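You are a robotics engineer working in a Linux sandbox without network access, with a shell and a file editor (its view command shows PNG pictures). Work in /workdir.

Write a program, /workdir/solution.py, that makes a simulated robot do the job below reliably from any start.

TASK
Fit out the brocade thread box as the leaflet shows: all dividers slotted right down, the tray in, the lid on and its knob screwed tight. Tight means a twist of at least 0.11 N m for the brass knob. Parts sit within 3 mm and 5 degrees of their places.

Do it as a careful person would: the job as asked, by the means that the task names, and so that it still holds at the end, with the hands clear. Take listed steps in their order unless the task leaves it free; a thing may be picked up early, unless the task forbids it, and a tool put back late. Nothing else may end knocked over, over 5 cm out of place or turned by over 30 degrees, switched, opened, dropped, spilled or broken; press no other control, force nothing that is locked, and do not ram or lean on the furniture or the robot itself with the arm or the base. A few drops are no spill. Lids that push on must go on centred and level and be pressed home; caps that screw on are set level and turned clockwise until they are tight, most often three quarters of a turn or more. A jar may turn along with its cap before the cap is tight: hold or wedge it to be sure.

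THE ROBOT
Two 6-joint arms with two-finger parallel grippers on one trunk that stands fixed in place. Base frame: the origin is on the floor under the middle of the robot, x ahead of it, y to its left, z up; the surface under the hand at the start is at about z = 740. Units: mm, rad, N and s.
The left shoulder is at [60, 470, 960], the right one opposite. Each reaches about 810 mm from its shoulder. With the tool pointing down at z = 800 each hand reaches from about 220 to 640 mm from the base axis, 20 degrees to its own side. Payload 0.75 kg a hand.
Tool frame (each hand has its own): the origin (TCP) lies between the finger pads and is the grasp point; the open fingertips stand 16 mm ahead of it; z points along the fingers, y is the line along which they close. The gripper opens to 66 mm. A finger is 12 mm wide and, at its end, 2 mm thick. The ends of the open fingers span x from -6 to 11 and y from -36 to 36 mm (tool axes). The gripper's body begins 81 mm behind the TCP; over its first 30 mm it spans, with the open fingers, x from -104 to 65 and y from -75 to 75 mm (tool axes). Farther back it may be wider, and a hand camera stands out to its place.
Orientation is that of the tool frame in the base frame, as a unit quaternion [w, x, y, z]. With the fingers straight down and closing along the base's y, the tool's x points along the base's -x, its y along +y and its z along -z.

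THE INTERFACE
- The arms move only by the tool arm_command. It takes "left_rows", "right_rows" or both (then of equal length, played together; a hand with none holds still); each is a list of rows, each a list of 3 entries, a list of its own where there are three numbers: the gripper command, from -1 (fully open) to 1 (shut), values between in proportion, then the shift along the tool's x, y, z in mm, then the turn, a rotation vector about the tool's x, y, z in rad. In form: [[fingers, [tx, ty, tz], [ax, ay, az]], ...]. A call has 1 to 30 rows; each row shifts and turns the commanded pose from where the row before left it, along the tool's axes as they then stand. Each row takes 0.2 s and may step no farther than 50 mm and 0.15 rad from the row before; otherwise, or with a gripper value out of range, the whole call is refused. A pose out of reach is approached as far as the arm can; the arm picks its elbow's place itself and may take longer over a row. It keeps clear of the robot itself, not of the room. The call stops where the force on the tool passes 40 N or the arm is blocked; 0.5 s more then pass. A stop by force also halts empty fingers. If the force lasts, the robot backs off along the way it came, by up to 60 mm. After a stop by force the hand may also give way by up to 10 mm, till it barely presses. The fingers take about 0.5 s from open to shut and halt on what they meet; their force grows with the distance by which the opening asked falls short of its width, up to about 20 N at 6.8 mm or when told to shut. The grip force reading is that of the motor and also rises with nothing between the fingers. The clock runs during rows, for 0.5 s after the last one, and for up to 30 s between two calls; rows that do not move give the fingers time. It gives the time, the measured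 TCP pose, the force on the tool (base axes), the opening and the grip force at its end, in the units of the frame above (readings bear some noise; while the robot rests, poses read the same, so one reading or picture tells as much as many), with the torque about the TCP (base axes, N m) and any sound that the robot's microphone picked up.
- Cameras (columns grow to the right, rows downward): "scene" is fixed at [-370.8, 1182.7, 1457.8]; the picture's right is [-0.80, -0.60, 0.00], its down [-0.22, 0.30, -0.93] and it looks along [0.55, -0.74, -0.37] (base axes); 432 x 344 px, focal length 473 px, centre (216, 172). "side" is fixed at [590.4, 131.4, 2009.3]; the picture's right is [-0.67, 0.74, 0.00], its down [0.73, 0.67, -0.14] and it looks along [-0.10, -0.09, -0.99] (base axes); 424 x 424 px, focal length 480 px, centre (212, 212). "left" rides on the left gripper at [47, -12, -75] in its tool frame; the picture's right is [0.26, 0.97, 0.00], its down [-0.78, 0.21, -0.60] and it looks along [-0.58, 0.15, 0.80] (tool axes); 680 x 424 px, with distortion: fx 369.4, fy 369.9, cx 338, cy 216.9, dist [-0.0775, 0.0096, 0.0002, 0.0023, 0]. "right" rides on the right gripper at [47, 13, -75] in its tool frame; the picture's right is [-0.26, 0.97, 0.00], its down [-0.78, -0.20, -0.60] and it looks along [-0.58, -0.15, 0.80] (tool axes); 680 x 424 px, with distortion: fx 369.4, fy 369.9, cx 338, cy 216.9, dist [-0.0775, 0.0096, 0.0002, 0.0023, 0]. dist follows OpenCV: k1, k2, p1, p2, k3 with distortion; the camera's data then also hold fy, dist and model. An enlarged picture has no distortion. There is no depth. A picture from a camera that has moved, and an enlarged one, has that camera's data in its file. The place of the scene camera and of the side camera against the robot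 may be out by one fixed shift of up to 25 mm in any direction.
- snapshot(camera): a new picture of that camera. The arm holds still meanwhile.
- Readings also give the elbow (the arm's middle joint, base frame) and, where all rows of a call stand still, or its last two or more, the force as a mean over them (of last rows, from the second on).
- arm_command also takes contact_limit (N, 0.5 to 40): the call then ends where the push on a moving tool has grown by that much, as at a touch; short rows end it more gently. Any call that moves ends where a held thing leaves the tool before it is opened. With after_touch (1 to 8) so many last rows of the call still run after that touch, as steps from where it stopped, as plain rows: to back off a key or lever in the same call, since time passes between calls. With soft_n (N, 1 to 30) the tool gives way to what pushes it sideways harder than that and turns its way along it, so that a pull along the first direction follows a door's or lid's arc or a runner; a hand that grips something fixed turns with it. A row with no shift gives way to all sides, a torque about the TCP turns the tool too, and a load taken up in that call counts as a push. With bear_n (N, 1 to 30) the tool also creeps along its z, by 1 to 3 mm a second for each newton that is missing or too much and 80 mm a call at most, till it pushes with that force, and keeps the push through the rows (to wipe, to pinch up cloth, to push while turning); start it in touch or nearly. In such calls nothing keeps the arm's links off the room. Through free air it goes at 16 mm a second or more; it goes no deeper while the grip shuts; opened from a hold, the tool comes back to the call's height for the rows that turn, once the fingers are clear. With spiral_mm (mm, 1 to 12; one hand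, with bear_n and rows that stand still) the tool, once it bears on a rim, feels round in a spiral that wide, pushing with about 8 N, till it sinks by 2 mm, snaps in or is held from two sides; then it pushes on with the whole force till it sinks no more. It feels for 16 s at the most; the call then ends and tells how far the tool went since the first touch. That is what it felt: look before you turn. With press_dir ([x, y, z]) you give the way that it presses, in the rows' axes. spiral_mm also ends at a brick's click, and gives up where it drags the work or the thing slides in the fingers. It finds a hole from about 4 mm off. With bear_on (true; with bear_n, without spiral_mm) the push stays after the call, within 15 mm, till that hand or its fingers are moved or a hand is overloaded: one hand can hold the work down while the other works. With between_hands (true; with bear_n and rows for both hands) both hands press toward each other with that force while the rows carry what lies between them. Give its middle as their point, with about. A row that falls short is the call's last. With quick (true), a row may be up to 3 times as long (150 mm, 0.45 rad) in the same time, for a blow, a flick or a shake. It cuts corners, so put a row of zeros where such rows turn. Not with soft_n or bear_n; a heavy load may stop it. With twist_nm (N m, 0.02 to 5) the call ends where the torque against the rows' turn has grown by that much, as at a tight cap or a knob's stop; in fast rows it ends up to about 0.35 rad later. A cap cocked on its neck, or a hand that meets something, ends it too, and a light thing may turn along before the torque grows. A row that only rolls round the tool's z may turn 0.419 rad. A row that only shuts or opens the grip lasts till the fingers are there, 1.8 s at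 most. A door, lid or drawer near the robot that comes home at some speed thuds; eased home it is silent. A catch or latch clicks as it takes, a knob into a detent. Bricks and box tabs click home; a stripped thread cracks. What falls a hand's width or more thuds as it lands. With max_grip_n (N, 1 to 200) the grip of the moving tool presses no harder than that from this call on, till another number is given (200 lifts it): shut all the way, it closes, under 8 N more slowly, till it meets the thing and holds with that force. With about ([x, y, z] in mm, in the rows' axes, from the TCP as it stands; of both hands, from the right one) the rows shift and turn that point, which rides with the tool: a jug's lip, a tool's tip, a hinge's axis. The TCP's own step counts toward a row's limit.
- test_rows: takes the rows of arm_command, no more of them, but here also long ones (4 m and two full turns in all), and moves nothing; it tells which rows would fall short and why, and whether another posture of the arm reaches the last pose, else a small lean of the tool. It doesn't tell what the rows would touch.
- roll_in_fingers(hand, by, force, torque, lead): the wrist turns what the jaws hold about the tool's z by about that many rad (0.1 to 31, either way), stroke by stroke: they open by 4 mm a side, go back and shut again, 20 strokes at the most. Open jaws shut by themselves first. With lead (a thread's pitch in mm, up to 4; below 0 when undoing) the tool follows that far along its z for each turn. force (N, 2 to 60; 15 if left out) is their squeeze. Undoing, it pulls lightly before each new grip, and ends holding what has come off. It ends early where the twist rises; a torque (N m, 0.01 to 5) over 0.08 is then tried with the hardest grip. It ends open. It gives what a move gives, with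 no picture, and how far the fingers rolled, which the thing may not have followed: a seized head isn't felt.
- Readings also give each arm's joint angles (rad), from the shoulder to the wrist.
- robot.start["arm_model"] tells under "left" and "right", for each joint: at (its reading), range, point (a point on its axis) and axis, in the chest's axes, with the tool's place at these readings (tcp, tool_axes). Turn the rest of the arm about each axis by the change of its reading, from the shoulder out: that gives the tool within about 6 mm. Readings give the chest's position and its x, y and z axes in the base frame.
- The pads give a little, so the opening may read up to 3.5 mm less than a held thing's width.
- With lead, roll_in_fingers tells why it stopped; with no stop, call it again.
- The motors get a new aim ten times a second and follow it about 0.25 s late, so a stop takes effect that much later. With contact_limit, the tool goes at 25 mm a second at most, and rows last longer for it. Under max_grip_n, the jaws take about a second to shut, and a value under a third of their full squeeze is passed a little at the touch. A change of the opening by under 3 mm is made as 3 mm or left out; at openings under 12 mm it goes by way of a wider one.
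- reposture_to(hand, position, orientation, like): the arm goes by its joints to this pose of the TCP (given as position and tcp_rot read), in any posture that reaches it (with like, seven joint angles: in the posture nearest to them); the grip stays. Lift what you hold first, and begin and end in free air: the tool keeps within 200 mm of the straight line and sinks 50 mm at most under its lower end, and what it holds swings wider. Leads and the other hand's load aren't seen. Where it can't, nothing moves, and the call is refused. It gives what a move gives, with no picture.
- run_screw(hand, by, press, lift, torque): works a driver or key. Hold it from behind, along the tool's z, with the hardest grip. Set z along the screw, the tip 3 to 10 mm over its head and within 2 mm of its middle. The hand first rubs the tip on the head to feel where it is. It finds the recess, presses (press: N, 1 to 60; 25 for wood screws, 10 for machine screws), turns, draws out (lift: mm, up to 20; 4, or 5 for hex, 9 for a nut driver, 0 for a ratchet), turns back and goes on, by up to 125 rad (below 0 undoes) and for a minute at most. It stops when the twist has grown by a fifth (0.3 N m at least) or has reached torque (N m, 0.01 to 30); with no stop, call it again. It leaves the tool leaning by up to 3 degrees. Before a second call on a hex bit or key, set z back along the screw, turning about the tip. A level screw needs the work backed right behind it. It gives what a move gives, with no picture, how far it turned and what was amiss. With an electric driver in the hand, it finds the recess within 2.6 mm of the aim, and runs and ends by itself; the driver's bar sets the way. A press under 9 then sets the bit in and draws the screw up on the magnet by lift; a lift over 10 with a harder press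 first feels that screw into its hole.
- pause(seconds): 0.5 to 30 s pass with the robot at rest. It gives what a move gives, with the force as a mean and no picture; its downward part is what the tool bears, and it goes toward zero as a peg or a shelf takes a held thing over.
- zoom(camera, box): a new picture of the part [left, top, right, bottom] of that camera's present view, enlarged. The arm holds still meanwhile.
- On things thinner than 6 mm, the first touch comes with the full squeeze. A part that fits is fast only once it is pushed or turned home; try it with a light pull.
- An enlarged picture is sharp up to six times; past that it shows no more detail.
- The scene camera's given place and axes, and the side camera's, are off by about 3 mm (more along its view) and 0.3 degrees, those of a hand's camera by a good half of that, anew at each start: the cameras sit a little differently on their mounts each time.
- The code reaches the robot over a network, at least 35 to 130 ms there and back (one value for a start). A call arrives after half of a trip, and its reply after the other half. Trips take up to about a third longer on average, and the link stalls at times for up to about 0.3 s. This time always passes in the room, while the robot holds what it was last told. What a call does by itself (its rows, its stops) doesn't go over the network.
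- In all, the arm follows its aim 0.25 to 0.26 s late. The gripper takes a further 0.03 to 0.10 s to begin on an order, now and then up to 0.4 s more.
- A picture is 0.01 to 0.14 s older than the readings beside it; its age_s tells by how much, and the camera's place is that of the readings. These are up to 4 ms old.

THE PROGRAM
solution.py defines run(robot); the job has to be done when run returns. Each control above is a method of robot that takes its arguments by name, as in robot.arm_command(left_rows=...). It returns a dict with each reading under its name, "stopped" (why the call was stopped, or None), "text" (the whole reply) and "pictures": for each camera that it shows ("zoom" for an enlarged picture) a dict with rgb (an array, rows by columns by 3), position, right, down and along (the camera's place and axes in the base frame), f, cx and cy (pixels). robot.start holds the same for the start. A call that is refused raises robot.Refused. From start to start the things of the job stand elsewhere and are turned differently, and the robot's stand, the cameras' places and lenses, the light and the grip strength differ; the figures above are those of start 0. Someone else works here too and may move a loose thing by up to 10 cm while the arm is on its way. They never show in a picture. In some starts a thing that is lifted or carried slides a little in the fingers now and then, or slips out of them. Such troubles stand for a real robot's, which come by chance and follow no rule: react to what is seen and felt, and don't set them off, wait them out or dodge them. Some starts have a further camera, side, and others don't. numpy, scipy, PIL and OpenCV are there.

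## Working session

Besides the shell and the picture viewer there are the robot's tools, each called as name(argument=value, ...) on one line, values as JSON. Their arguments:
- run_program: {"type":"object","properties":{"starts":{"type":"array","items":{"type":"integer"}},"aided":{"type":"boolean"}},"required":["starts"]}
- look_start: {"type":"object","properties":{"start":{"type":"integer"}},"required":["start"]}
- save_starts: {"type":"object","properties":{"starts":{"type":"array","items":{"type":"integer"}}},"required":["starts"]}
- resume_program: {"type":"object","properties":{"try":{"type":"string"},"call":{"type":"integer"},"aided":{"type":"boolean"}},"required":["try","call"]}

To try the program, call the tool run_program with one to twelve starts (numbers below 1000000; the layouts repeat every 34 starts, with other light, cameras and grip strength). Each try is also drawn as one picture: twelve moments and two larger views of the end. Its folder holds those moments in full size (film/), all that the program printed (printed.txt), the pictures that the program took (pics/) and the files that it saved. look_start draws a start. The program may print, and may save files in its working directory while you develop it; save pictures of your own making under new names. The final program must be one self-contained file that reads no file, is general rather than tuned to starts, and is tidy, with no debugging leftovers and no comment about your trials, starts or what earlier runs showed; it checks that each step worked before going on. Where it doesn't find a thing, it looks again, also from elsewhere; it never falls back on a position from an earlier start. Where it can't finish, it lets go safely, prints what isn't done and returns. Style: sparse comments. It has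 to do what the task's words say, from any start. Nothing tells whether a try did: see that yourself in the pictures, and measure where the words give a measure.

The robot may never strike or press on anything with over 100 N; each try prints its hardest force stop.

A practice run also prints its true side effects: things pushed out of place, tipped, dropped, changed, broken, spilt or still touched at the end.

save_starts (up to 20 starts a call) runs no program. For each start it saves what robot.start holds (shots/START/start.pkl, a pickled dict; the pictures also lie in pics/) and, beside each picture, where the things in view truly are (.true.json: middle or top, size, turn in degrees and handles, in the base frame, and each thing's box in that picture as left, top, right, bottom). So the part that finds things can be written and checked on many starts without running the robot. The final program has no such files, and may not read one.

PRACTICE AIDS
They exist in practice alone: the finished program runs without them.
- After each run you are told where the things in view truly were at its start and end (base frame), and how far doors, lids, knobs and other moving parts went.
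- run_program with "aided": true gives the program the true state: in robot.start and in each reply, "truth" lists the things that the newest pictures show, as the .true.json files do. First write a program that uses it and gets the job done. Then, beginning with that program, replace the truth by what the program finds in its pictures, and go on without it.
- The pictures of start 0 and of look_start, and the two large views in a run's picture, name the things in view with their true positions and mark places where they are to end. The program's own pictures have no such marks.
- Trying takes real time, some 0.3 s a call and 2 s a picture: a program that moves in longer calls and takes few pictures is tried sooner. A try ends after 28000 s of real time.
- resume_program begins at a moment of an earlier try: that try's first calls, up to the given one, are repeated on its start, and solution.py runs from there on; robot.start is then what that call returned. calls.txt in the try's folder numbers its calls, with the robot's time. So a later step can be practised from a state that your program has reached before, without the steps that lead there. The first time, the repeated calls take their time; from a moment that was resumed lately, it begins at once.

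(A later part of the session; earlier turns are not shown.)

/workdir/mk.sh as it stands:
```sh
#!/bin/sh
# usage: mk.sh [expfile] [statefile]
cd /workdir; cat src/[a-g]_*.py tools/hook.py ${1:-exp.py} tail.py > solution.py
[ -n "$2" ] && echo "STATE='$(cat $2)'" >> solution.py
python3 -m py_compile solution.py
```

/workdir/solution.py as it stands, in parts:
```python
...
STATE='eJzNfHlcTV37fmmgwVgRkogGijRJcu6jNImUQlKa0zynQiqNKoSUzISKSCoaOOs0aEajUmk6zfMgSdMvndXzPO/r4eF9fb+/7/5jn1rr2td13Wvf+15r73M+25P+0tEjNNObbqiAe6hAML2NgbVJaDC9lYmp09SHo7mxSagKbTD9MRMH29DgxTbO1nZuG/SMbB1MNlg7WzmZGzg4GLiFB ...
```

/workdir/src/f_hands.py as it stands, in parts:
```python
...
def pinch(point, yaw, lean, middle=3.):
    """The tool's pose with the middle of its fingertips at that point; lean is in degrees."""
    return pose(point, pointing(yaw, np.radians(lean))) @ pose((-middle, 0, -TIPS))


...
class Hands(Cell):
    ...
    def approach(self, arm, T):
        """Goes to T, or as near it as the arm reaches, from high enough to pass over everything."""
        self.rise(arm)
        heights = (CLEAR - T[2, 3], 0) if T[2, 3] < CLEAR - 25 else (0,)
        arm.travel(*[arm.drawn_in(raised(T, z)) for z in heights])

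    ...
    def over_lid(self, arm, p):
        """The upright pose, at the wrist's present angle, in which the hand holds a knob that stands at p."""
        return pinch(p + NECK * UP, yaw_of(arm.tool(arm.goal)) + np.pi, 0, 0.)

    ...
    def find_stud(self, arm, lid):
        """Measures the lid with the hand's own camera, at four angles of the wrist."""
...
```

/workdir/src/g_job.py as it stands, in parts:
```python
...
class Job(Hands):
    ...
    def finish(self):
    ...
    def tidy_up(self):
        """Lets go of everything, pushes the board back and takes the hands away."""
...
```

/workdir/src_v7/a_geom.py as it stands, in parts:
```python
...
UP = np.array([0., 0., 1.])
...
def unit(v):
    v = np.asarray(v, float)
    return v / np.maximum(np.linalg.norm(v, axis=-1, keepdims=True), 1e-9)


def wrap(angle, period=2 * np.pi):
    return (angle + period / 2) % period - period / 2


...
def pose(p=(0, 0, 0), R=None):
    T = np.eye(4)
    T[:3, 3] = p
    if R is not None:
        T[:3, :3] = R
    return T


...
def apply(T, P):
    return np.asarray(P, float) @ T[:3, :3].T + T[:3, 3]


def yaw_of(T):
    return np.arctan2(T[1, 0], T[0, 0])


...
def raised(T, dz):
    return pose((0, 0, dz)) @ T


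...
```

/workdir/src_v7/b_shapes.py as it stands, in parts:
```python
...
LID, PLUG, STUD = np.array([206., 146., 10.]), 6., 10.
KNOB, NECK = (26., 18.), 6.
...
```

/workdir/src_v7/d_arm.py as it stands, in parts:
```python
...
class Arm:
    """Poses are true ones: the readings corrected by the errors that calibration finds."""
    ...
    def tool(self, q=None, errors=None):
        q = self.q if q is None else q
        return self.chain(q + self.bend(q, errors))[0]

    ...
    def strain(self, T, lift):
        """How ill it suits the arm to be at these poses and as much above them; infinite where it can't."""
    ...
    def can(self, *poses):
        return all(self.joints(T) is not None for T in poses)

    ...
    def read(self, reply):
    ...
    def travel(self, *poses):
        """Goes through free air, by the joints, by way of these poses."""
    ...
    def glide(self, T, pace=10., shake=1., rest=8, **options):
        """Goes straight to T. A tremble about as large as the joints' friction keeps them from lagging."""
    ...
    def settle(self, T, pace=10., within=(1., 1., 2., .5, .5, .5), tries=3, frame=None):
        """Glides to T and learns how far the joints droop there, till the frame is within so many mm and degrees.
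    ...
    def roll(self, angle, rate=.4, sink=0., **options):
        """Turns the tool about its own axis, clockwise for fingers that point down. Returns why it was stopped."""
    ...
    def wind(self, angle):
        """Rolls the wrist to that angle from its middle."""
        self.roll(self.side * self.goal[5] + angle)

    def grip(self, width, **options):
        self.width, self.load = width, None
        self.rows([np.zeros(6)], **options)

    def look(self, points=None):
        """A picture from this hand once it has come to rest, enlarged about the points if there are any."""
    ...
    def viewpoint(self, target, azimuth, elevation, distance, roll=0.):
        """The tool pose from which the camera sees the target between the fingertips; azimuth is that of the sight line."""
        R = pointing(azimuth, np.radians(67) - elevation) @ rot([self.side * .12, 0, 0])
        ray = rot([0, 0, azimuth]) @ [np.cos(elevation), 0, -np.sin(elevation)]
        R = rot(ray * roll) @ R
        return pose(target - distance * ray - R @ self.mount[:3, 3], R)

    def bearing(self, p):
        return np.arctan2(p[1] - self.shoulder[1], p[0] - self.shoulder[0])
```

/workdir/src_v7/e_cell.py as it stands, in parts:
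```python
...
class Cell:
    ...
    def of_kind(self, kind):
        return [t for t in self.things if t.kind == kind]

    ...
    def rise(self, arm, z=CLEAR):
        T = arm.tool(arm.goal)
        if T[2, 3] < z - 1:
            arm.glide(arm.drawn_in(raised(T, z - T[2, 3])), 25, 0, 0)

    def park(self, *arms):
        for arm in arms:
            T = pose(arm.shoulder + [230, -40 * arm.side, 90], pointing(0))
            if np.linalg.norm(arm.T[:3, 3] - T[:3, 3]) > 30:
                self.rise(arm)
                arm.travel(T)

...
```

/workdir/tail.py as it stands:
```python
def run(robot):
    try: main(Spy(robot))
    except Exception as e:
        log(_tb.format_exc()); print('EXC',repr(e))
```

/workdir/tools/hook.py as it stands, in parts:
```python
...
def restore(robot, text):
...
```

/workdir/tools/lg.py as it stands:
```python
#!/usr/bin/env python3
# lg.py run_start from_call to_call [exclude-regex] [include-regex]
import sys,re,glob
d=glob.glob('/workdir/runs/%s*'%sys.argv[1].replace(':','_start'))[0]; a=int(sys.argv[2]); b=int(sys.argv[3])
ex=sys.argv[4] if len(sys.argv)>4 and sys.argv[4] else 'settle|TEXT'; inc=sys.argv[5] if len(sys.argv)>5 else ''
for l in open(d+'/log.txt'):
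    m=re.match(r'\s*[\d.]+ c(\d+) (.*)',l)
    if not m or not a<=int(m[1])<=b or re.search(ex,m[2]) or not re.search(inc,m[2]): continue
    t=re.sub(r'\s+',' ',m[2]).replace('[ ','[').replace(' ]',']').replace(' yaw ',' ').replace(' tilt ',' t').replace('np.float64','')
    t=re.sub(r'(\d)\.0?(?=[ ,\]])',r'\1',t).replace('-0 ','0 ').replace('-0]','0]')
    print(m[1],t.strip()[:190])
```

```bash
cd /workdir && python3 tools/lg.py 044:149 530 546 'settle|TEXT' | cut -c1-190;  python3 tools/lg.py 044:149 693 705 'settle|TEXT' | cut -c1-190; python3 tools/lg.py 044:149 729 790 'settle|TEXT' 'fit' | cut -c1-190; python3 - <<'EOF'
import glob,pickle
for f in sorted(glob.glob('/workdir/runs/044_start149/v*.pkl')):
    t=pickle.load(open(f,'rb'))['truth'] or []
    x=[(a['centre'],a['tilt']) for a in t if a['name'].startswith('low') and a['centre'][2]>790]
    if x: print(f[-8:],x)
EOF
```

```text
530 down [8.5 -4.1 11.7] [-4.1 -4 0.1] [0.7 0.9 0.3] 4.6
531 rub [-3.5 0.5 -0.4] [-4.6 -3.8 0.4] [4.4 8.1 2.7] 4.6
532 rub [-1.1 -0.1 -0.7] [-4.6 -4 0.3] [-4.2 -7.6 3.9] 4.6
533 rub [-0.5 -0.3 -0.2] [-4.5 -3.8 0.3] [-4 -6.4 2.9] 4.6
541 fit v093 box 0.62/75/88 [398.6 37.4 742.5] 72.4 t0.2 step [-2.3 0 -1.9] [-0.2 0 -0.2] true [402, 36] 746 -108 0
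541 fit v093 lid 0.59/50/116 [398.4 37.3 815.8] 72.4 t0.3 step [-0.1 0 1.3] [0.5 -0.1 0] true [402, 37] 818 -108 0
546 fit v094 box 0.92/33/34 [397.6 36.9 743.9] 72.1 t0.3 step [-0.8 0.8 1.4] [0 -0.1 -0.2] true [402, 36] 746 -108 0
546 fit v094 box 0.93/33/34 [397.5 36.8 744.1] 72.2 t0.3 step [-1 0.9 1.6] [0 -0.2 -0.2] true [402, 36] 746 -108 0
546 fit v094 lid 0.58/81/137 [396.7 38.3 816.8] 72.7 t0.7 step [0.4 1.9 2.3] [0.9 0.2 0.3] true [402, 37] 818 -108 0
546 LID? [2.1 3.7] [398.4 37.4 742.5] 72.4 t0 [398.4 37.4 742.5] 72.4 t0.0
546 CHECKPOINT 546 knob
546 ===== knob left cost 1.1 lean 0
693 tighten [0.01, -0.02, 0.05] [0.1 0.13 0.14 0.08 0.14 0.21 0.15 0.16 0.2]
700 fit v112 box 0.51/57/86 [397.6 39.8 742.8] 66.9 t0.8 step [2 -0.2 0.3] [-0.4 -0.7 -5.5] true [401, 40] 746 -114 0
700 fit v112 box 0.45/49/87 [401.8 36.2 744.2] 65.4 t0.2 step [-0.2 -5.3 1.7] [-0.2 -0.1 -7.1] true [401, 40] 746 -114 0
700 fit v112 lid 0.47/49/116 [395.6 36.9 816.1] 72 t2.2 step [-1.4 0.8 1.6] [0.3 -2.2 -0.5] true [401, 40] 818 -115 0
705 fit v113 box 0.46/61/98 [392 44 745.1] 68.8 t0.3 step [4.3 6.4 2.6] [0.1 -0.3 -3.6] true [401, 40] 746 -114 0
705 fit v113 box 0.56/49/72 [396.7 43.2 741.5] 65.8 t0.1 step [4.9 1.6 -1] [0.1 0 -6.7] true [401, 40] 746 -114 0
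705 fit v113 lid 0.68/91/140 [397.6 42.8 816.5] 65.5 t0.1 step [0.1 -0.8 2.9] [-0.1 0.1 -0.2] true [401, 40] 818 -115 0
705 LID? [5.9 3.3] [396.8 38 742.5] 72.5 t0 [396.9 43.1 741.5] 65.8 t0.0
705 ===== lid left cost 0.1 lean 9
736 fit v117 box 0.73/66/88 [389.7 43.9 746.3] 68.4 t0.2 step [0.5 7.2 1.5] [0.1 -0.1 2.5] true [397, 44] 746 -113 0
736 fit v117 lid 0.65/91/140 [393.7 42.6 820.9] 68.8 t1.8 step [0.6 -4.3 2.6] [-0.6 1.9 0.4] true [399, 42] 818 -112 2
741 fit v118 box 0.75/80/90 [392.7 46 743.8] 66.7 t0.2 step [3.1 -2.1 -2.5] [0.2 0.1 -1.7] true [397, 44] 746 -113 0
741 fit v118 lid 0.64/53/111 [394.3 46.6 821.2] 67.3 t1.9 step [1.2 -1 5.3] [-0.3 2 0.6] true [399, 42] 818 -112 2
743 fit v119 box 0.82/67/69 [392.9 46 744.6] 66.8 t0.1 step [1.8 -1.1 -0.4] [0 0.1 -0.8] true [397, 44] 746 -113 0
743 fit v119 lid 0.64/53/111 [394.4 46.8 821.6] 67.4 t1.9 step [1.2 -0.9 4.9] [-0.2 1.8 0.6] true [399, 42] 818 -112 2
748 fit v120 box 0.60/44/62 [392.6 44 744.2] 66.8 t0 step [-1.9 -0.5 -0.5] [0 -0.1 0.1] true [397, 44] 746 -113 0
748 fit v120 lid 0.66/87/135 [394.6 43.6 820.6] 68.6 t1.8 step [0.3 -2 4.4] [-0.6 1.7 1.8] true [399, 42] 818 -112 2
753 fit v121 lid 0.59/58/118 [394.8 42.6 821.2] 68.7 t1.9 step [-2.3 -1.3 0] [0 0.1 0.7] true [399, 42] 818 -112 2
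756 fit v122 lid 0.90/58/59 [394 42.1 820.9] 68.7 t1.9 step [-0.7 0.5 -0.3] [-0.2 -0.1 0] true [399, 42] 818 -112 2
768 fit v123 box 0.87/201/211 [392.7 44.5 745.1] 67.3 t0.1 step [-0.6 -0.1 0.7] [0.1 0 0.5] true [397, 44] 746 -113 0
768 fit v123 lid 0.69/83/116 [393.9 45.3 919.1] 66.7 t0 step [0.3 -0.8 0.6] [-0.1 0.1 0.1] true [398, 45] 919 -114 0
783 fit v124 box 0.62/66/84 [387 46.4 745.3] 70.5 t0.1 step [-0.5 6 0.2] [0 0 3.2] true [395, 47] 746 -111 0
783 fit v124 lid 0.65/89/139 [389.7 45.8 816.4] 69.7 t0.1 step [0.4 -2.6 -0.9] [0 0 -0.8] true [395, 46] 818 -111 0
788 fit v125 box 0.61/63/84 [390.6 49.1 743.6] 69.5 t0.4 step [3.8 -2.5 -1.6] [0 -0.4 -1] true [395, 47] 746 -111 0
788 fit v125 lid 0.63/53/114 [390.5 48.5 816.5] 69.4 t0.4 step [-0.1 0 0.9] [0.2 0.2 0] true [395, 46] 818 -111 0
v080.pkl [([416.0, 85.0, 847.0], 1)]
v081.pkl [([416.0, 83.0, 804.0], 0)]
v082.pkl [([416.0, 83.0, 804.0], 0)]
v083.pkl [([416.0, 83.0, 804.0], 0)]
v084.pkl [([403.0, 39.0, 847.0], 0), ([417.0, 83.0, 804.0], 0)]
v085.pkl [([403.0, 39.0, 804.0], 0), ([418.0, 83.0, 804.0], 0)]
v086.pkl [([403.0, 39.0, 804.0], 0), ([418.0, 83.0, 804.0], 0)]
v087.pkl [([403.0, 39.0, 804.0], 0), ([418.0, 83.0, 804.0], 0)]
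v088.pkl [([391.0, -6.0, 848.0], 1), ([404.0, 39.0, 804.0], 0), ([419.0, 84.0, 804.0], 0)]
v089.pkl [([390.0, -5.0, 804.0], 0), ([404.0, 40.0, 804.0], 0), ([419.0, 84.0, 804.0], 0)]
v090.pkl [([390.0, -5.0, 804.0], 0), ([404.0, 40.0, 804.0], 0), ([419.0, 84.0, 804.0], 0)]
v091.pkl [([390.0, -5.0, 804.0], 0), ([404.0, 40.0, 804.0], 0), ([419.0, 84.0, 804.0], 0)]
v092.pkl [([390.0, -5.0, 804.0], 0), ([404.0, 40.0, 804.0], 0), ([419.0, 84.0, 804.0], 0)]
v093.pkl [([388.0, -8.0, 804.0], 0), ([403.0, 37.0, 804.0], 0), ([418.0, 82.0, 804.0], 0)]
v094.pkl [([388.0, -8.0, 804.0], 0), ([403.0, 37.0, 804.0], 0), ([418.0, 82.0, 804.0], 0)]
v095.pkl [([388.0, -8.0, 804.0], 0), ([403.0, 37.0, 804.0], 0), ([418.0, 82.0, 804.0], 0)]
v096.pkl [([388.0, -8.0, 804.0], 0), ([403.0, 37.0, 804.0], 0), ([418.0, 82.0, 804.0], 0)]
v097.pkl [([388.0, -8.0, 804.0], 0), ([403.0, 37.0, 804.0], 0), ([418.0, 82.0, 804.0], 0)]
v098.pkl [([388.0, -8.0, 804.0], 0), ([403.0, 37.0, 804.0], 0), ([418.0, 82.0, 804.0], 0)]
v099.pkl [([388.0, -8.0, 804.0], 0), ([403.0, 37.0, 804.0], 0), ([418.0, 82.0, 804.0], 0)]
v100.pkl [([388.0, -8.0, 804.0], 0), ([403.0, 37.0, 804.0], 0), ([418.0, 82.0, 804.0], 0)]
v101.pkl [([388.0, -8.0, 804.0], 0), ([403.0, 37.0, 804.0], 0), ([418.0, 81.0, 804.0], 0)]
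v102.pkl [([388.0, -8.0, 804.0], 0), ([403.0, 37.0, 804.0], 0), ([418.0, 81.0, 804.0], 0)]
v103.pkl [([388.0, -8.0, 804.0], 0), ([403.0, 37.0, 804.0], 0), ([418.0, 81.0, 804.0], 0)]
v104.pkl [([388.0, -8.0, 804.0], 0), ([403.0, 37.0, 804.0], 0), ([418.0, 81.0, 804.0], 0)]
v105.pkl [([388.0, -8.0, 804.0], 0), ([403.0, 37.0, 804.0], 0), ([418.0, 81.0, 804.0], 0)]
v106.pkl [([388.0, -8.0, 804.0], 0), ([403.0, 37.0, 804.0], 0), ([418.0, 81.0, 804.0], 0)]
v107.pkl [([388.0, -8.0, 804.0], 0), ([403.0, 37.0, 804.0], 0), ([418.0, 81.0, 804.0], 0)]
v108.pkl [([388.0, -8.0, 804.0], 0), ([403.0, 37.0, 804.0], 0), ([418.0, 81.0, 804.0], 0)]
v109.pkl [([388.0, -8.0, 804.0], 0), ([403.0, 37.0, 804.0], 0), ([418.0, 81.0, 804.0], 0)]
v110.pkl [([388.0, -8.0, 804.0], 0), ([403.0, 37.0, 804.0], 0), ([418.0, 81.0, 804.0], 0)]
v111.pkl [([388.0, -8.0, 804.0], 0), ([403.0, 37.0, 804.0], 0), ([418.0, 81.0, 804.0], 0)]
v112.pkl [([382.0, -2.0, 804.0], 0), ([401.0, 41.0, 805.0], 5), ([421.0, 83.0, 804.0], 0)]
v113.pkl [([382.0, -2.0, 804.0], 0), ([401.0, 41.0, 805.0], 5), ([421.0, 83.0, 804.0], 0)]
v114.pkl [([382.0, -2.0, 804.0], 0), ([401.0, 41.0, 805.0], 5), ([421.0, 83.0, 804.0], 0)]
v115.pkl [([382.0, -2.0, 804.0], 0), ([401.0, 41.0, 805.0], 5), ([421.0, 83.0, 804.0], 0)]
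v116.pkl [([381.0, -2.0, 804.0], 0), ([401.0, 41.0, 805.0], 6), ([420.0, 83.0, 804.0], 0)]
v117.pkl [([379.0, 2.0, 804.0], 0), ([398.0, 45.0, 804.0], 5), ([416.0, 88.0, 804.0], 0)]
v118.pkl [([379.0, 2.0, 804.0], 0), ([398.0, 45.0, 804.0], 5), ([416.0, 88.0, 804.0], 0)]
v119.pkl [([379.0, 2.0, 804.0], 0), ([398.0, 45.0, 804.0], 5), ([416.0, 88.0, 804.0], 0)]
v120.pkl [([379.0, 2.0, 804.0], 0), ([398.0, 45.0, 804.0], 5), ([416.0, 88.0, 804.0], 0)]
v121.pkl [([379.0, 2.0, 804.0], 0), ([398.0, 45.0, 804.0], 5), ([416.0, 88.0, 804.0], 0)]
v122.pkl [([379.0, 2.0, 804.0], 0), ([398.0, 45.0, 804.0], 5), ([416.0, 88.0, 804.0], 0)]
v123.pkl [([379.0, 2.0, 804.0], 0), ([397.0, 46.0, 805.0], 5), ([415.0, 88.0, 804.0], 0)]
v124.pkl [([378.0, 4.0, 804.0], 0), ([395.0, 48.0, 805.0], 5), ([412.0, 91.0, 804.0], 0)]
v125.pkl [([378.0, 4.0, 804.0], 0), ([395.0, 48.0, 805.0], 5), ([412.0, 91.0, 804.0], 0)]
v126.pkl [([378.0, 4.0, 804.0], 0), ([395.0, 48.0, 805.0], 5), ([412.0, 91.0, 804.0], 0)]
```

```bash
cd /workdir && cat > tools/lowhist.py <<'EOF'
import sys,glob,pickle,re
for d in sorted(sum([glob.glob('/workdir/runs/%s*'%a.replace(':','_start')) for a in sys.argv[1:]],[])):
    log=open(d+'/log.txt').read().split('\n'); ev={}; last=''
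    for l in log:
        m=re.match(r'\s*[\d.]+ c(\d+) (.*)',l)
        if not m: continue
        if re.match('CHECKPOINT|stroke|tighten|KNOB caught|straighten|feel|rub',m[2]): last=' '.join(m[2].split()[:3 if m[2].startswith('CH') else 1])
        v=re.search(r'fit (v\d+)',m[2])
        if v: ev[v[1]]=(m[1],last)
    print(d[-12:]); prev=None
    for f in sorted(glob.glob(d+'/v*.pkl')):
        t=pickle.load(open(f,'rb'))['truth'] or []
        x=sorted([(a['centre'][1],int(a['centre'][2]),a['tilt']) for a in t if a['name'].startswith('low') and 795<a['centre'][2]<812])
        x=[a[1:] for a in x]
        if x and [a[1] for a in x]!=prev: print('  ',f[-8:-4],ev.get(f[-8:-4]),x); prev=[a[1] for a in x]
EOF
python3 tools/lowhist.py 042 043
```

```text
042_start142
   v102 ('544', '') [(805, 6), (804, 0), (804, 0)]
043_start148
   v081 ('445', 'feel') [(805, 3)]
   v085 ('475', 'feel') [(804, 0), (805, 2)]
   v089 ('509', 'feel') [(804, 0), (804, 0), (804, 0)]
043_start149
043_start150
   v099 ('493', 'feel') [(804, 0)]
   v103 ('522', 'feel') [(805, 3), (804, 0)]
   v107 ('550', 'feel') [(804, 0), (805, 3), (804, 0)]
   v115 None [(804, 0), (804, 3), (805, 6)]
043_start151
   v081 ('430', 'feel') [(804, 0)]
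   v085 ('461', 'feel') [(804, 0), (804, 0)]
   v089 ('491', 'feel') [(804, 0), (804, 0), (804, 0)]
043_start152
   v081 ('427', 'feel') [(805, 2)]
   v085 ('457', 'feel') [(804, 1), (804, 0)]
   v089 ('485', 'feel') [(805, 7), (804, 1), (804, 0)]
   v107 ('658', 'tighten') [(805, 7), (804, 0), (804, 0)]
043_start153
   v081 ('428', 'feel') [(805, 6)]
   v085 ('463', 'feel') [(804, 0), (805, 6)]
   v089 ('493', 'feel') [(804, 0), (804, 0), (805, 6)]
   v093 ('530', 'rub') [(804, 0), (805, 2), (805, 5)]
   v097 None [(804, 0), (804, 2), (804, 6)]
   v107 None [(804, 0), (805, 2), (805, 5)]
   v120 None [(804, 0), (805, 2), (805, 6)]
   v122 None [(804, 0), (805, 2), (805, 5)]
   v133 None [(804, 0), (805, 2), (805, 4)]
   v159 ('933', 'tighten') [(804, 0), (805, 1), (805, 3)]
043_start154
   v081 ('427', 'feel') [(804, 0)]
   v085 ('456', 'feel') [(805, 1), (804, 0)]
   v089 ('485', 'feel') [(804, 0), (805, 1), (804, 0)]
043_start155
   v081 ('425', 'feel') [(805, 6)]
   v085 ('456', 'feel') [(805, 2), (805, 5)]
   v089 ('490', 'feel') [(804, 0), (805, 2), (805, 5)]
   v093 ('523', 'rub') [(804, 0), (805, 2), (805, 4)]
```

```bash
cd /workdir && python3 tools/lg.py 043:150 550 680 'settle|TEXT' | cut -c1-170; python3 - <<'EOF'
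import pickle
t=pickle.load(open('/workdir/runs/043_start150/v115.pkl','rb'))['truth']
for a in t:
    if a['name'].startswith(('low','lift','brass')): print(a)
EOF
```

```text
550 fit v107 box 0.88/269/281 [406.7 76.6 743.7] 88 t0.2 step [0 -0.1 0] [0 0 0] true [398, 83] 746 -91 0
550 fit v107 tray 0.51/177/291 [407.9 77.8 788.3] 88.1 t0.1 step [0.3 -0.3 0.1] [0 0 0] true [399, 84] 790 89 0
550 fit v107 low 0.90/92/93 [406.1 31.2 791.7] 178.5 t0.5 step [0.3 -0.3 0.3] [-0.7 0 0.4] true [398, 37] 793 -1 0
550 SEATED? low True [0.26 -0.72 0.31] [0.28 0.29 0.35]
550 CHECKPOINT 550 lid
550 ===== lid right cost 27.3 lean 27
555 fit v108 lid 0.74/81/124 [672.3 -203 755.5] 96.6 t0.2 step [-0.7 -2.9 -0.7] [0.1 0.1 -0.1] true [668, -193] 758 -83 0
558 fit v109 lid 0.85/58/61 [672.7 -202.8 756.8] 96.6 t0 step [0.3 -0.8 0.6] [0 0 0] true [668, -193] 758 -83 0
563 at grasp [-1 0.9 -0.9] [0.1 0 -0.1]
564 shut 4.7 [-0.3 -0.3 -0.2]
565 lift 4.7 [4.6 0.4 4] [-0.2 0.6 0.1] [1.1 0.1 -2.5]
570 fit v110 box 0.83/241/249 [407.4 78.1 743.6] 88 t0.2 step [1.5 -0.6 -0.1] [-0.2 -0.4 0.1] true [398, 83] 746 -91 0
570 fit v110 lid 0.80/77/103 [407.3 69.5 912.4] 88 t1 step [0.4 -0.7 -0.8] [-0.6 -0.6 0] true [398, 75] 911 -92 1
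574 down [7.5 -5.3 8.4] [-4.6 -3.8 0.4] [0.7 0.6 -0.2] 4.7
575 rub [-4.4 2.4 0.2] [-4.5 -3.4 0.6] [2.4 5 2.7] 4.7
576 rub [3.1 -2.4 -0.3] [-4.7 -3.7 0.4] [-3.8 -7.7 3.4] 4.7
577 rub [2.2 -1.7 -0.4] [-4.8 -3.7 0.5] [3.5 5.8 2.6] 4.7
585 fit v111 box 0.69/71/82 [406.8 79.4 742.8] 88 t0.1 step [1.3 0.6 -0.9] [0.2 0.1 0] true [398, 84] 746 -91 0
585 fit v111 lid 0.55/47/120 [406.9 79.3 815.9] 88 t0.3 step [-0.1 0 1.1] [0.1 -0.2 0] true [399, 83] 818 -91 0
590 fit v112 box 0.89/61/62 [406.3 78.4 743.1] 88.3 t0.1 step [-1.1 0.5 0.3] [0 0 0.3] true [398, 84] 746 -91 0
590 fit v112 lid 0.48/48/131 [406.7 78.2 815.6] 88.2 t0.2 step [-0.2 -0.4 0.5] [0 0.2 -0.1] true [399, 83] 818 -91 0
590 LID? [1.6 0.8] [407 79.4 742.8] 88 t0 [406.4 78.4 743.1] 88.3 t0.0
590 CHECKPOINT 590 knob
590 ===== knob left cost 0.4 lean 0
594 fit v113 knob 0.87/34/34 [569.4 420.9 744] -1 t0 step [7.4 2 -0.2] [0 0 -0.7] true [557, 428] 746 -18 0
597 fit v114 knob 0.68/34/34 [569.9 420.8 743] -1 t0 step [0.6 -0.1 -1.2] [0 0 0] true [557, 428] 746 -18 0
601 at grasp [-0.6 -0.7 0] [0 -0.2 -0.2]
602 shut 24.5 [4.9 -1 1.2]
603 lift 24.5 [0.2 0.5 -0.6] [0.2 -0.1 -0.1] [1.5 -1 0.3]
613 KNOB stood [-21.4 26.2 1.7] t0.4 [0.2 -0.6 0.5] 24.5 true (array([-22, 28, 10]), 0, [398, 83, 828], 0)
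620 pinch 24.2 [0.7 -0.6 -0.6] [-0.2 0.1 -0.1]
627 pinch 24.2 [-0.1 0.1 1] [0 -0.1 0.1]
641 fit v116 lid 0.82/25/26 [406.5 77.2 816.3] 88.1 t0.1 step [-1.7 0.1 1.4] [0 0.1 0] true [398, 83] 818 -91 0
641 fit v117 lid 0.63/15/23 [406.5 78.9 815] 88.2 t0 step [0 0.1 0] [0 0 0] true [398, 83] 818 -91 0
641 fit v118 lid 0.68/21/27 [406.7 77.3 816.3] 88.1 t0 step [-1.6 -0.1 1.3] [0 0 -0.1] true [398, 83] 818 -91 0
641 fit v119 lid 0.44/12/23 [406.1 79 815.7] 88.8 t0.1 step [0.1 0.5 0.8] [0 -0.1 0.7] true [398, 83] 818 -91 0
641 fit v116 lid 0.64/71/99 [405.8 77.2 816.5] 88.2 t0.1 step [-1.7 0.8 1.5] [0.1 0.1 0] true [398, 83] 818 -91 0
651 KNOB over [-0.1 -0.1 13.2] t0.1 [-1.2 1.3 -0.3] 24.2 true (array([0, 0, 23]), 0, [398, 83, 828], 0)
654 KNOB down [0 0.4 5.4] t0.4 [-0.7 0.4 -0.3] 24.2 true (array([0, 0, 16]), 0, [398, 83, 828], 0)
659 tug 180 lift 1.5 [0.2 0.34 0.49] [-0.6 1.4 -1.8]
662 KNOB caught [1 0.6 6] t0.2 [-2.1 1.8 -1.2] 24.2 true (array([0, -1, 17]), 0, [399, 84, 828], 0)
669 stroke False 24.2 0.02 [-0.6 -0.6 0.6] [0.9 -1 20.4]
676 stroke False 24.8 0.07 [-0.8 1 5.4] [0.7 -0.9 20.9]
{'name': 'low divider', 'centre': [397.0, 38.0, 804.0], 'size': [121.0, 3.0, 22.0], 'yaw': -1.0, 'tilt': 0, 'foot_top_z': [793.0, 815.0]}
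{'name': 'low divider', 'centre': [399.0, 84.0, 804.0], 'size': [121.0, 3.0, 22.0], 'yaw': -1.0, 'tilt': 3, 'foot_top_z': [793.0, 816.0]}
{'name': 'low divider', 'centre': [400.0, 132.0, 805.0], 'size': [121.0, 3.0, 22.0], 'yaw': 1.0, 'tilt': 6, 'foot_top_z': [793.0, 816.0]}
{'name': 'lift-out tray', 'centre': [399.0, 85.0, 803.0], 'size': [188.0, 128.0, 26.0], 'yaw': 89.0, 'tilt': 0, 'foot_top_z': [790.0, 816.0]}
{'name': 'brass knob', 'centre': [376.0, 111.0, 838.0], 'size': [26.0, 26.0, 18.0], 'yaw': -65.0, 'tilt': 0, 'foot_top_z': [829.0, 847.0]}
```

```bash
cd /workdir && cat > exp_low.py <<'EOF'
_rows2 = Arm.rows; _LAST = [None]
def _r2(self, rows, **o):
    r = _rows2(self, rows, **o)
    t = self.robot.snapshot(camera='scene').get('truth') or []
    x = sorted([(a['centre'][1], a['tilt'], a['yaw'], a['foot_top_z']) for a in t if a['name'].startswith('low') and 795 < a['centre'][2] < 812])
    k = [a[1] for a in x]
    if k != _LAST[0]:
        log('LOWS', x, [f.name for f in _tb.extract_stack()[-5:-1]], [(a['centre'], a['yaw']) for a in t if a['name'].startswith(('lift', 'brocade thread'))])
    _LAST[0] = k
    return r
Arm.rows = _r2
def main(robot):
    c = restore(robot, STATE)
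    try: c.finish()
    except Trouble: log(_tb.format_exc()); print('trouble')
    c.tidy_up()
EOF
./mk.sh exp_low.py runs/043_start150/state0550.b64
```

```text
(no output)
```

resume_program(try="043_start150", call=550, aided=true)

```text
start 150: the program ran to its end; ended at 1485 s after 370 calls; force stops 0; side effects: none; picture: runs/045_start150/film.png
truly, at the start (base frame, mm): low divider middle [465.0, 300.0, 757.0], turned -90.0 degrees; cross divider middle [505.0, 300.0, 766.0], turned -90.0 degrees; low divider middle [545.0, 300.0, 757.0], turned -90.0 degrees; cross divider middle [585.0, 300.0, 766.0], turned -90.0 degrees; long divider middle [625.0, 300.0, 766.0], turned -90.0 degrees; low divider middle [665.0, 300.0, 757.0], turned -90.0 degrees; cross divider middle [705.0, 300.0, 766.0], turned -90.0 degrees; long divider middle [745.0, 300.0, 766.0], turned -90.0 degrees; lift-out tray middle [492.0, -235.0, 759.0], turned 88.0 degrees; brocade lid middle [695.0, -220.0, 768.0], turned -92.0 degrees; brass knob middle [459.0, -69.0, 755.0], turned -18.0 degrees; brocade thread box middle [625.0, 40.0, 785.0], turned -90.0 degrees; cartonnage board middle [605.0, 40.0, 749.0], turned -90.0 degrees
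truly, at the end (base frame, mm): low divider middle [459.0, 51.0, 804.0], turned -11.0 degrees; cross divider middle [459.0, 51.0, 770.0], turned -12.0 degrees; low divider middle [469.0, 96.0, 805.0], turned -11.0 degrees; cross divider middle [468.0, 96.0, 770.0], turned -11.0 degrees; long divider middle [447.0, 101.0, 770.0], turned -101.0 degrees; low divider middle [478.0, 143.0, 805.0], turned -11.0 degrees; cross divider middle [478.0, 143.0, 770.0], turned -11.0 degrees; long divider middle [489.0, 92.0, 770.0], turned -101.0 degrees; lift-out tray middle [469.0, 97.0, 803.0], turned 79.0 degrees; brocade lid middle [468.0, 96.0, 828.0], turned -102.0 degrees; brass knob middle [468.0, 96.0, 838.0], turned 52.0 degrees
```

```bash
cd /workdir && python3 tools/lg.py 045:150 550 2000 'settle|TEXT|fit v' | cut -c1-200; grep LOWS runs/045_start150/log.txt | cut -c1-330
```

```text
550 CHECKPOINT 550 lid
550 ===== lid right cost 27.3 lean 27
552 LOWS [(37, 0, -1, [793, 815]), (83, 3, -1, [793, 816]), (131, 0, -2, [793, 815])] ['fit_part', 'watch', 'travel', 'follow'] [([399, 84, 803], 89.0), ([398, 83, 785], -91.0)]
572 at grasp [-0.8 1.2 -0.2] [-0.3 -0.1 0]
574 shut 4.7 [0 0.9 -0.4]
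576 lift 4.7 [5.6 0.2 3.9] [0 0.7 0.2] [-3.4 -0.8 -2.4]
590 down [7.5 -4.9 9.6] [-4.6 -3.7 0.2] [0.6 1.7 -0.2] 4.7
592 rub [-2.7 1.5 1.2] [-4.8 -3.4 0.4] [4.6 8.3 1.9] 4.7
594 LOWS [(36, 0, -1, [793, 815]), (82, 2, -1, [793, 816]), (130, 0, -2, [793, 815])] ['<lambda>', 'fit_part', 'put_lid', 'rub'] [([398, 83, 803], 89.0), ([397, 82, 785], -91.0)]
594 rub [1.5 -1.3 0.9] [-4.8 -3.7 0.3] [-4.8 -9.1 2.9] 4.7
596 rub [1.6 -1.4 0.9] [-4.8 -3.7 0.3] [-0.8 -2.3 1.9] 4.7
618 LID? [1.7 1.9] [406.2 77.5 742] 88.2 t0 [405.3 77 743.2] 88.3 t0.0
618 CHECKPOINT 618 knob
618 ===== knob left cost 0.5 lean 0
638 at grasp [-0.5 0.4 -0.4] [-0.1 -0.2 0.2]
640 shut 24.5 [4.1 -1.1 1.6]
642 lift 24.5 [1.8 0.7 0] [0 0.1 0] [-2 0.4 -0.4]
660 KNOB stood [-21.6 26.1 0.4] t0.5 [0.6 -0.6 3.2] 24.2 true (array([-23, 26, 10]), 0, [398, 83, 828], 0)
670 pinch 24.2 [0.4 -0.1 0.6] [0 -0.1 -0.1]
680 pinch 24.2 [0.1 0.7 -0.3] [-0.4 0.1 0.1]
706 KNOB over [-0.1 0 13.1] t0.4 [0.1 0.3 -1.5] 24.2 true (array([0, 0, 23]), 1, [398, 83, 828], 0)
710 KNOB down [1.5 -1.1 8.6] t0.9 [-0.3 1.5 5.4] 24.2 true (array([1, -2, 19]), 1, [398, 83, 828], 0)
714 KNOB turned [-0.2 -2.6 7.9] t1 [-0.2 -0.7 -0.2] 24.2 true (array([0, -3, 19]), 2, [397, 83, 828], 0)
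720 tug 183 lift 4.6 [0.93 1.02 1.19] [1.6 -1.1 -0.7]
730 KNOB over [0.2 0 14.9] t0.4 [-1.2 0.8 -0.2] 24.2 true (array([1, 0, 26]), 2, [397, 83, 828], 0)
734 KNOB down [1.4 -1.1 6.6] t1.1 [0.9 -1.1 0.1] 24.2 true (array([1, 0, 19]), 1, [398, 82, 828], 0)
738 KNOB turned [-0.3 -0.7 4.1] t0.3 [-2.9 2.3 -2.2] 24.2 true (array([0, 0, 16]), 0, [398, 83, 828], 0)
744 tug 86 lift 1.8 [-0.62 -0.22 0.03] [-0.3 -1 -2.6]
748 KNOB caught [-1.3 0.2 4.7] t0.3 [-1.1 1.9 -1.9] 24.2 true (array([0, 0, 16]), 0, [397, 83, 829], 0)
762 stroke False 24.2 0.02 [-1.3 0.7 -0.5] [0.6 -0.4 22.1]
776 stroke False 24.8 0.03 [0.4 -1 0.1] [0.7 -0.9 21.1]
786 stroke False 24.5 0 [-2 2.1 1.9] [0.5 -0.7 21.6]
802 stroke False 24.5 0.03 [-0.4 1.4 5.4] [0 -0.1 21]
812 stroke False 24.8 0 [-1.2 1.1 -1.1] [-0.3 -0.3 20.6]
822 stroke False 24.5 0.03 [-3.1 4.1 2.4] [0.5 -0.5 21.1]
831 STOPPED arm_command stopped in row 10 (left hand): the torque grew by the amount asked; the commanded pose is now the measured one
832 stroke True 24.5 -0.16 [0.9 -1.2 1.6] [1.7 -1.8 20.8]
866 tighten [-0.02, 0.03, -0.01] [0.09 0.05 0.15 0.19 0.15 0.2 0.2 0.27]
888 LID? [0.2 2.5] [405.8 75.6 743.8] 87.4 t0 [406.2 76.8 741.1] 87.2 t0.0
888 CHECKPOINT 888 end
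904 pinched rack 11.8 [0.8 -0.4 -0.7] [0.2 0 0.1] [0.7 -0.4 0.2]
910 LOWS [(45, 0, -8, [793, 815]), (91, 2, -9, [793, 816]), (138, 2, -9, [793, 816])] ['move_board', 'drag', 'glide', 'follow'] [([449, 91, 803], 81.0), ([449, 90, 785], -99.0)]
912 dragged [611.3 292.6 742.2] -90.7 t0.4 aim [618.4 293.3 744] -90.5 t0 11.8 [-7.6 1.5 2.6]
1050.3 c552 LOWS [(37.0, 0, -1.0, [793.0, 815.0]), (83.0, 3, -1.0, [793.0, 816.0]), (131.0, 0, -2.0, [793.0, 815.0])] ['fit_part', 'watch', 'travel', 'follow'] [([399.0, 84.0, 803.0], 89.0), ([398.0, 83.0, 785.0], -91.0)]
1103.0 c594 LOWS [(36.0, 0, -1.0, [793.0, 815.0]), (82.0, 2, -1.0, [793.0, 816.0]), (130.0, 0, -2.0, [793.0, 815.0])] ['<lambda>', 'fit_part', 'put_lid', 'rub'] [([398.0, 83.0, 803.0], 89.0), ([397.0, 82.0, 785.0], -91.0)]
1474.9 c910 LOWS [(45.0, 0, -8.0, [793.0, 815.0]), (91.0, 2, -9.0, [793.0, 816.0]), (138.0, 2, -9.0, [793.0, 816.0])] ['move_board', 'drag', 'glide', 'follow'] [([449.0, 91.0, 803.0], 81.0), ([449.0, 90.0, 785.0], -99.0)]
```

```bash
cd /workdir && python3 - <<'EOF'
import pickle
for n in range(106,118):
    t=pickle.load(open('/workdir/runs/043_start150/v%03d.pkl'%n,'rb'))['truth']
    print(n,[(a['centre'],a['tilt']) for a in t if a['name'].startswith(('low','lift','brocade'))])
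EOF
sed -n '/^6[01][0-9]\b/p' runs/043_start150/calls.txt | head -16 | cut -c1-150
```

```text
106 [([399.0, 37.0, 845.0], 0), ([398.0, 83.0, 805.0], 3), ([399.0, 130.0, 804.0], 0), ([399.0, 84.0, 803.0], 0), ([668.0, -193.0, 768.0], 0), ([398.0, 83.0, 785.0], 0)]
107 [([398.0, 37.0, 804.0], 0), ([399.0, 83.0, 805.0], 3), ([400.0, 131.0, 804.0], 0), ([399.0, 84.0, 803.0], 0), ([668.0, -193.0, 768.0], 0), ([398.0, 83.0, 785.0], 0)]
108 [([398.0, 37.0, 804.0], 0), ([399.0, 83.0, 805.0], 3), ([400.0, 131.0, 804.0], 0), ([399.0, 84.0, 803.0], 0), ([668.0, -193.0, 768.0], 0), ([398.0, 83.0, 785.0], 0)]
109 [([398.0, 37.0, 804.0], 0), ([399.0, 83.0, 805.0], 3), ([400.0, 131.0, 804.0], 0), ([399.0, 84.0, 803.0], 0), ([668.0, -193.0, 768.0], 0), ([398.0, 83.0, 785.0], 0)]
110 [([398.0, 37.0, 804.0], 0), ([399.0, 83.0, 805.0], 3), ([400.0, 131.0, 804.0], 0), ([399.0, 84.0, 803.0], 0), ([398.0, 75.0, 924.0], 1), ([398.0, 83.0, 785.0], 0)]
111 [([398.0, 38.0, 804.0], 0), ([399.0, 84.0, 805.0], 3), ([400.0, 131.0, 804.0], 0), ([399.0, 85.0, 803.0], 0), ([399.0, 83.0, 828.0], 0), ([398.0, 84.0, 785.0], 0)]
112 [([398.0, 38.0, 804.0], 0), ([399.0, 84.0, 805.0], 3), ([400.0, 131.0, 804.0], 0), ([399.0, 85.0, 803.0], 0), ([399.0, 83.0, 828.0], 0), ([398.0, 84.0, 785.0], 0)]
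113 [([398.0, 38.0, 804.0], 0), ([399.0, 84.0, 805.0], 3), ([400.0, 131.0, 804.0], 0), ([399.0, 85.0, 803.0], 0), ([399.0, 83.0, 828.0], 0), ([398.0, 84.0, 785.0], 0)]
114 [([398.0, 38.0, 804.0], 0), ([399.0, 84.0, 805.0], 3), ([400.0, 131.0, 804.0], 0), ([399.0, 85.0, 803.0], 0), ([399.0, 83.0, 828.0], 0), ([398.0, 84.0, 785.0], 0)]
115 [([397.0, 38.0, 804.0], 0), ([399.0, 84.0, 804.0], 3), ([400.0, 132.0, 805.0], 6), ([399.0, 85.0, 803.0], 0), ([398.0, 83.0, 828.0], 0), ([398.0, 84.0, 785.0], 0)]
116 [([397.0, 38.0, 804.0], 0), ([398.0, 84.0, 805.0], 3), ([400.0, 132.0, 805.0], 6), ([399.0, 85.0, 803.0], 0), ([398.0, 83.0, 828.0], 0), ([398.0, 84.0, 785.0], 0)]
117 [([397.0, 38.0, 804.0], 0), ([398.0, 84.0, 805.0], 3), ([400.0, 132.0, 805.0], 6), ([399.0, 85.0, 803.0], 0), ([398.0, 83.0, 828.0], 0), ([398.0, 84.0, 785.0], 0)]
600 1156.3 s arm_command
601 1159.3 s arm_command
602 1160.2 s arm_command
603 1162.8 s arm_command
604 1164.6 s arm_command
605 1168.0 s arm_command
606 1168.7 s arm_command
607 1172.1 s arm_command
608 1175.0 s arm_command
609 1177.6 s arm_command
610 1180.2 s arm_command
611 1184.2 s arm_command
612 1185.3 s pause
613 1185.3 s snapshot
614 1186.3 s arm_command
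615 1187.1 s arm_command
```

```bash
cd /workdir && grep CHECKPOINT runs/043_start151/log.txt | tail -3; grep '===== knob' runs/043_start151/log.txt; cat > exp_jerk.py <<'EOF'
def lows(c, s):
    t = c.robot.snapshot(camera='scene').get('truth') or []
    x = sorted([(a['centre'][1], a['tilt'], a['yaw']) for a in t if a['name'].startswith('low')])
    b = [(a['centre'][:2], a['yaw']) for a in t if a['name'].startswith('brocade thread')]
    log('EV', s, [a[1] for a in x], [int(round(wrap(a[2] - b[0][1] - 90, 180))) for a in x], b)
def main(robot):
    c = restore(robot, STATE)
    rng = np.random.default_rng(1)
    lid = c.lid
    arm = min(c.arms, key=lambda a: a.strain(np.array([pinch(lid.p + 16 * UP, a.bearing(lid.p), 0, 0.)]), 30)[0])
    c.park(arm.mate)
    p = apply(lid.T, (0, 0, LID[2] + 1))
    c.approach(arm, pinch(p + 60 * UP, arm.bearing(lid.p), 0, 0.))
    c.find_stud(arm, lid)
    p = apply(lid.T, (0, 0, LID[2] + 1))
    lows(c, 'start')
    arm.wind(0.)
    arm.grip(0)
    spot = p + 50 * unit((arm.shoulder - lid.p) * [1, 1, 0])
    T = pinch(spot, yaw_of(arm.tool(arm.goal)) + np.pi, 0, 0.)
    arm.settle(raised(T, 40), 10); arm.settle(raised(T, 7), 6)
    for i in range(20):
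        arm.glide(raised(T, -5), 1.5); f = arm.force[2]
        arm.glide(raised(T, 6), 3, rest=0)
        lows(c, 'press %.1f' % f)
    arm.glide(raised(T, 40), 10)
    arm.grip(KNOB[0] + 11)
    arm.settle(c.over_lid(arm, p + 30 * UP), 10)
    for i in range(20):
        arm.wind(rng.uniform(-2, 2))
        arm.settle(c.over_lid(arm, p + np.r_[rng.normal(size=2) * .7, 0]), 5, (1, 1, 1.5, .5, .5, 2), 2)
        arm.grip(0); o = arm.opening
        arm.grip(KNOB[0] + 11)
        lows(c, 'grip %.1f' % o)
    for i in range(12):
        arm.wind(0.)
        arm.settle(c.over_lid(arm, p), 5, (1, 1, 1.5, .5, .5, 2), 2)
        arm.grip(0)
        arm.roll(-2.5, .12)
        lows(c, 'undo')
        s = arm.roll(5., .3, 3., twist_nm=.06)
        arm.grip(KNOB[0] + 11)
        lows(c, 'snug %s' % bool(s))
EOF
./mk.sh exp_jerk.py runs/043_start151/$(ls runs/043_start151 | grep state | tail -1); ls runs/043_start151 | grep state | tail -1
```

```text
 949.2 c491 CHECKPOINT 491 lid
1029.6 c528 CHECKPOINT 528 knob
1546.8 c799 CHECKPOINT 799 end
 212.3 c113 ===== knob left cost 40.1 lean 27
1029.6 c528 ===== knob left cost 0.9 lean 0
state0799.b64
```

resume_program(try="043_start151", call=799, aided=true)

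```text
start 151: the program ran to its end; ended at 2025 s after 296 calls; force stops 0; side effects: none; picture: runs/046_start151/film.png
truly, at the start (base frame, mm): low divider middle [465.0, 300.0, 757.0], turned -90.0 degrees; cross divider middle [505.0, 300.0, 766.0], turned -90.0 degrees; low divider middle [545.0, 300.0, 757.0], turned -90.0 degrees; cross divider middle [585.0, 300.0, 766.0], turned -90.0 degrees; long divider middle [625.0, 300.0, 766.0], turned -90.0 degrees; low divider middle [665.0, 300.0, 757.0], turned -90.0 degrees; cross divider middle [705.0, 300.0, 766.0], turned -90.0 degrees; long divider middle [745.0, 300.0, 766.0], turned -90.0 degrees; lift-out tray middle [495.0, -316.0, 759.0], turned 90.0 degrees; brocade lid middle [695.0, -220.0, 768.0], turned -92.0 degrees; brass knob middle [453.0, -65.0, 755.0], turned 70.0 degrees; brocade thread box middle [625.0, 40.0, 785.0], turned -90.0 degrees; cartonnage board middle [605.0, 40.0, 749.0], turned -90.0 degrees
truly, at the end (base frame, mm): low divider middle [406.0, 8.0, 804.0], turned 4.0 degrees; cross divider middle [407.0, 9.0, 770.0], turned 4.0 degrees; low divider middle [403.0, 55.0, 804.0], turned 3.0 degrees; cross divider middle [404.0, 55.0, 770.0], turned 3.0 degrees; long divider middle [383.0, 54.0, 770.0], turned -87.0 degrees; low divider middle [400.0, 102.0, 804.0], turned 3.0 degrees; cross divider middle [401.0, 102.0, 770.0], turned 3.0 degrees; long divider middle [426.0, 57.0, 770.0], turned -87.0 degrees; lift-out tray middle [403.0, 55.0, 803.0], turned 93.0 degrees; brocade lid middle [405.0, 55.0, 828.0], turned -86.0 degrees; brass knob middle [405.0, 55.0, 838.0], turned -113.0 degrees; brocade thread box middle [404.0, 56.0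, 785.0], turned -87.0 degrees; cartonnage board middle [538.0, 29.0, 749.0], turned -81.0 degrees
```

```bash
cd /workdir && python3 tools/lg.py 046:151 0 3000 '' '^EV' | awk '{k=$0; sub(/^[0-9]+ EV [a-z]+ [^[]*/,"",k); if (k!=p) print; else n++; p=k} END {print n, "unchanged"}' | cut -c1-120
```

```text
814 EV start [0, 0, 0] [1, 0, 0] [([403, 56], -93.0)]
881 EV press 5.4 [0, 0, 0] [1, 0, 0] [([403, 55], -93.0)]
924 EV grip 24.9 [0, 0, 0] [1, 0, 0] [([403, 56], -93.0)]
930 EV grip 24.6 [0, 0, 0] [0, 0, 0] [([403, 57], -93.0)]
996 EV undo [0, 0, 0] [0, 0, 0] [([403, 56], -93.0)]
999 EV snug True [0, 0, 0] [0, 0, 0] [([403, 57], -93.0)]
1008 EV snug True [0, 0, 0] [0, 0, 0] [([402, 57], -92.0)]
1013 EV undo [0, 0, 0] [0, 0, 0] [([404, 56], -92.0)]
1016 EV snug True [0, 0, 0] [0, 0, 0] [([402, 56], -86.0)]
1022 EV undo [0, 0, 0] [0, 0, 0] [([404, 54], -86.0)]
1025 EV snug True [0, 0, 0] [0, 0, 0] [([402, 56], -86.0)]
1031 EV undo [0, 0, 0] [0, 0, 0] [([403, 57], -86.0)]
1052 EV snug True [0, 0, 0] [0, 0, 0] [([404, 56], -86.0)]
1083 EV undo [0, 0, 0] [0, 0, 0] [([403, 57], -86.0)]
1086 EV snug True [0, 0, 0] [1, 0, 0] [([404, 56], -87.0)]
50 unchanged
```

```bash
cd /workdir && cat > exp_close.py <<'EOF'
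def main(robot):
    c = restore(robot, STATE)
    arm = c.left
    c.park(arm.mate); c.rise(arm)
    for card in sorted(c.of_kind('low'), key=lambda t: t.p[1]):
        top = apply(card.T, (0, 0, 22))
        az = yaw_of(card.T)
        if np.cos(az - arm.bearing(top)) < 0: az += np.pi
        for el, d, sh in ((86, 150, 0), (50, 170, 0)):
            T = arm.viewpoint(top, az, np.radians(el), d)
            T = pose(top - 0 * UP) @ pose(-top) @ T
            if not arm.can(T): log('cannot', el); continue
            arm.travel(raised(T, 30)); arm.settle(T, 10)
            v = arm.look(top + 13 * np.array([(1, 1, 0), (-1, -1, 0), (1, -1, 0), (-1, 1, 0)]))
            log('CLOSE', v.n, el, [(a['centre'], a['tilt'], a['yaw']) for a in _TRUTH['now'] if a['name'].startswith('low')])
EOF
./mk.sh exp_close.py runs/043_start150/state0550.b64
```

```text
(no output)
```

resume_program(try="043_start150", call=550, aided=true)

```text
start 150: the program ran to its end; ended at 1051 s after 1 calls; force stops 0; side effects: none; picture: runs/047_start150/film.png
truly, at the start (base frame, mm): low divider middle [465.0, 300.0, 757.0], turned -90.0 degrees; cross divider middle [505.0, 300.0, 766.0], turned -90.0 degrees; low divider middle [545.0, 300.0, 757.0], turned -90.0 degrees; cross divider middle [585.0, 300.0, 766.0], turned -90.0 degrees; long divider middle [625.0, 300.0, 766.0], turned -90.0 degrees; low divider middle [665.0, 300.0, 757.0], turned -90.0 degrees; cross divider middle [705.0, 300.0, 766.0], turned -90.0 degrees; long divider middle [745.0, 300.0, 766.0], turned -90.0 degrees; lift-out tray middle [492.0, -235.0, 759.0], turned 88.0 degrees; brocade lid middle [695.0, -220.0, 768.0], turned -92.0 degrees; brass knob middle [459.0, -69.0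, 755.0], turned -18.0 degrees; brocade thread box middle [625.0, 40.0, 785.0], turned -90.0 degrees; cartonnage board middle [605.0, 40.0, 749.0], turned -90.0 degrees
truly, at the end (base frame, mm): low divider middle [398.0, 37.0, 804.0], turned -1.0 degrees; cross divider middle [397.0, 37.0, 770.0], turned -2.0 degrees; low divider middle [399.0, 83.0, 805.0], turned -1.0 degrees; cross divider middle [398.0, 83.0, 770.0], turned -1.0 degrees; long divider middle [376.0, 84.0, 770.0], turned -91.0 degrees; low divider middle [400.0, 131.0, 804.0], turned -2.0 degrees; cross divider middle [399.0, 131.0, 770.0], turned -1.0 degrees; long divider middle [419.0, 83.0, 770.0], turned -91.0 degrees; lift-out tray middle [399.0, 84.0, 803.0], turned 89.0 degrees; brocade lid middle [668.0, -193.0, 768.0], turned -83.0 degrees; brass knob middle [557.0, 428.0, 755.0], turned -18.0 degrees; brocade thread box middle [398.0, 83.0, 785.0], turned -91.0 degrees; cartonnage board middle [538.0, 49.0, 749.0], turned -81.0 degrees
EXC Trouble('the left arm has no posture for a pose')
```

```bash
cd /workdir && cat > exp_close.py <<'EOF'
def main(robot):
    c = restore(robot, STATE)
    arm = c.left
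    c.park(arm.mate); c.rise(arm)
    for card in sorted(c.of_kind('low'), key=lambda t: t.p[1]):
        top = apply(card.T, (0, 0, 22))
        az = yaw_of(card.T)
        if np.cos(az - arm.bearing(top)) < 0: az += np.pi
        for el, d in ((70, 170), (48, 170)):
            T = arm.viewpoint(top, az, np.radians(el), d)
            if not arm.can(T): log('cannot', el); continue
            try:
                arm.travel(T); arm.settle(T, 10)
            except Trouble as e:
                log(e); continue
            v = arm.look(top + 13 * np.array([(1, 1, 0), (-1, -1, 0), (1, -1, 0), (-1, 1, 0)]))
            log('CLOSE', v.n, el, T[2, 3], [(a['centre'], a['tilt'], a['yaw']) for a in _TRUTH['now'] if a['name'].startswith('low')])
EOF
./mk.sh exp_close.py runs/043_start150/state0550.b64
```

```text
(no output)
```

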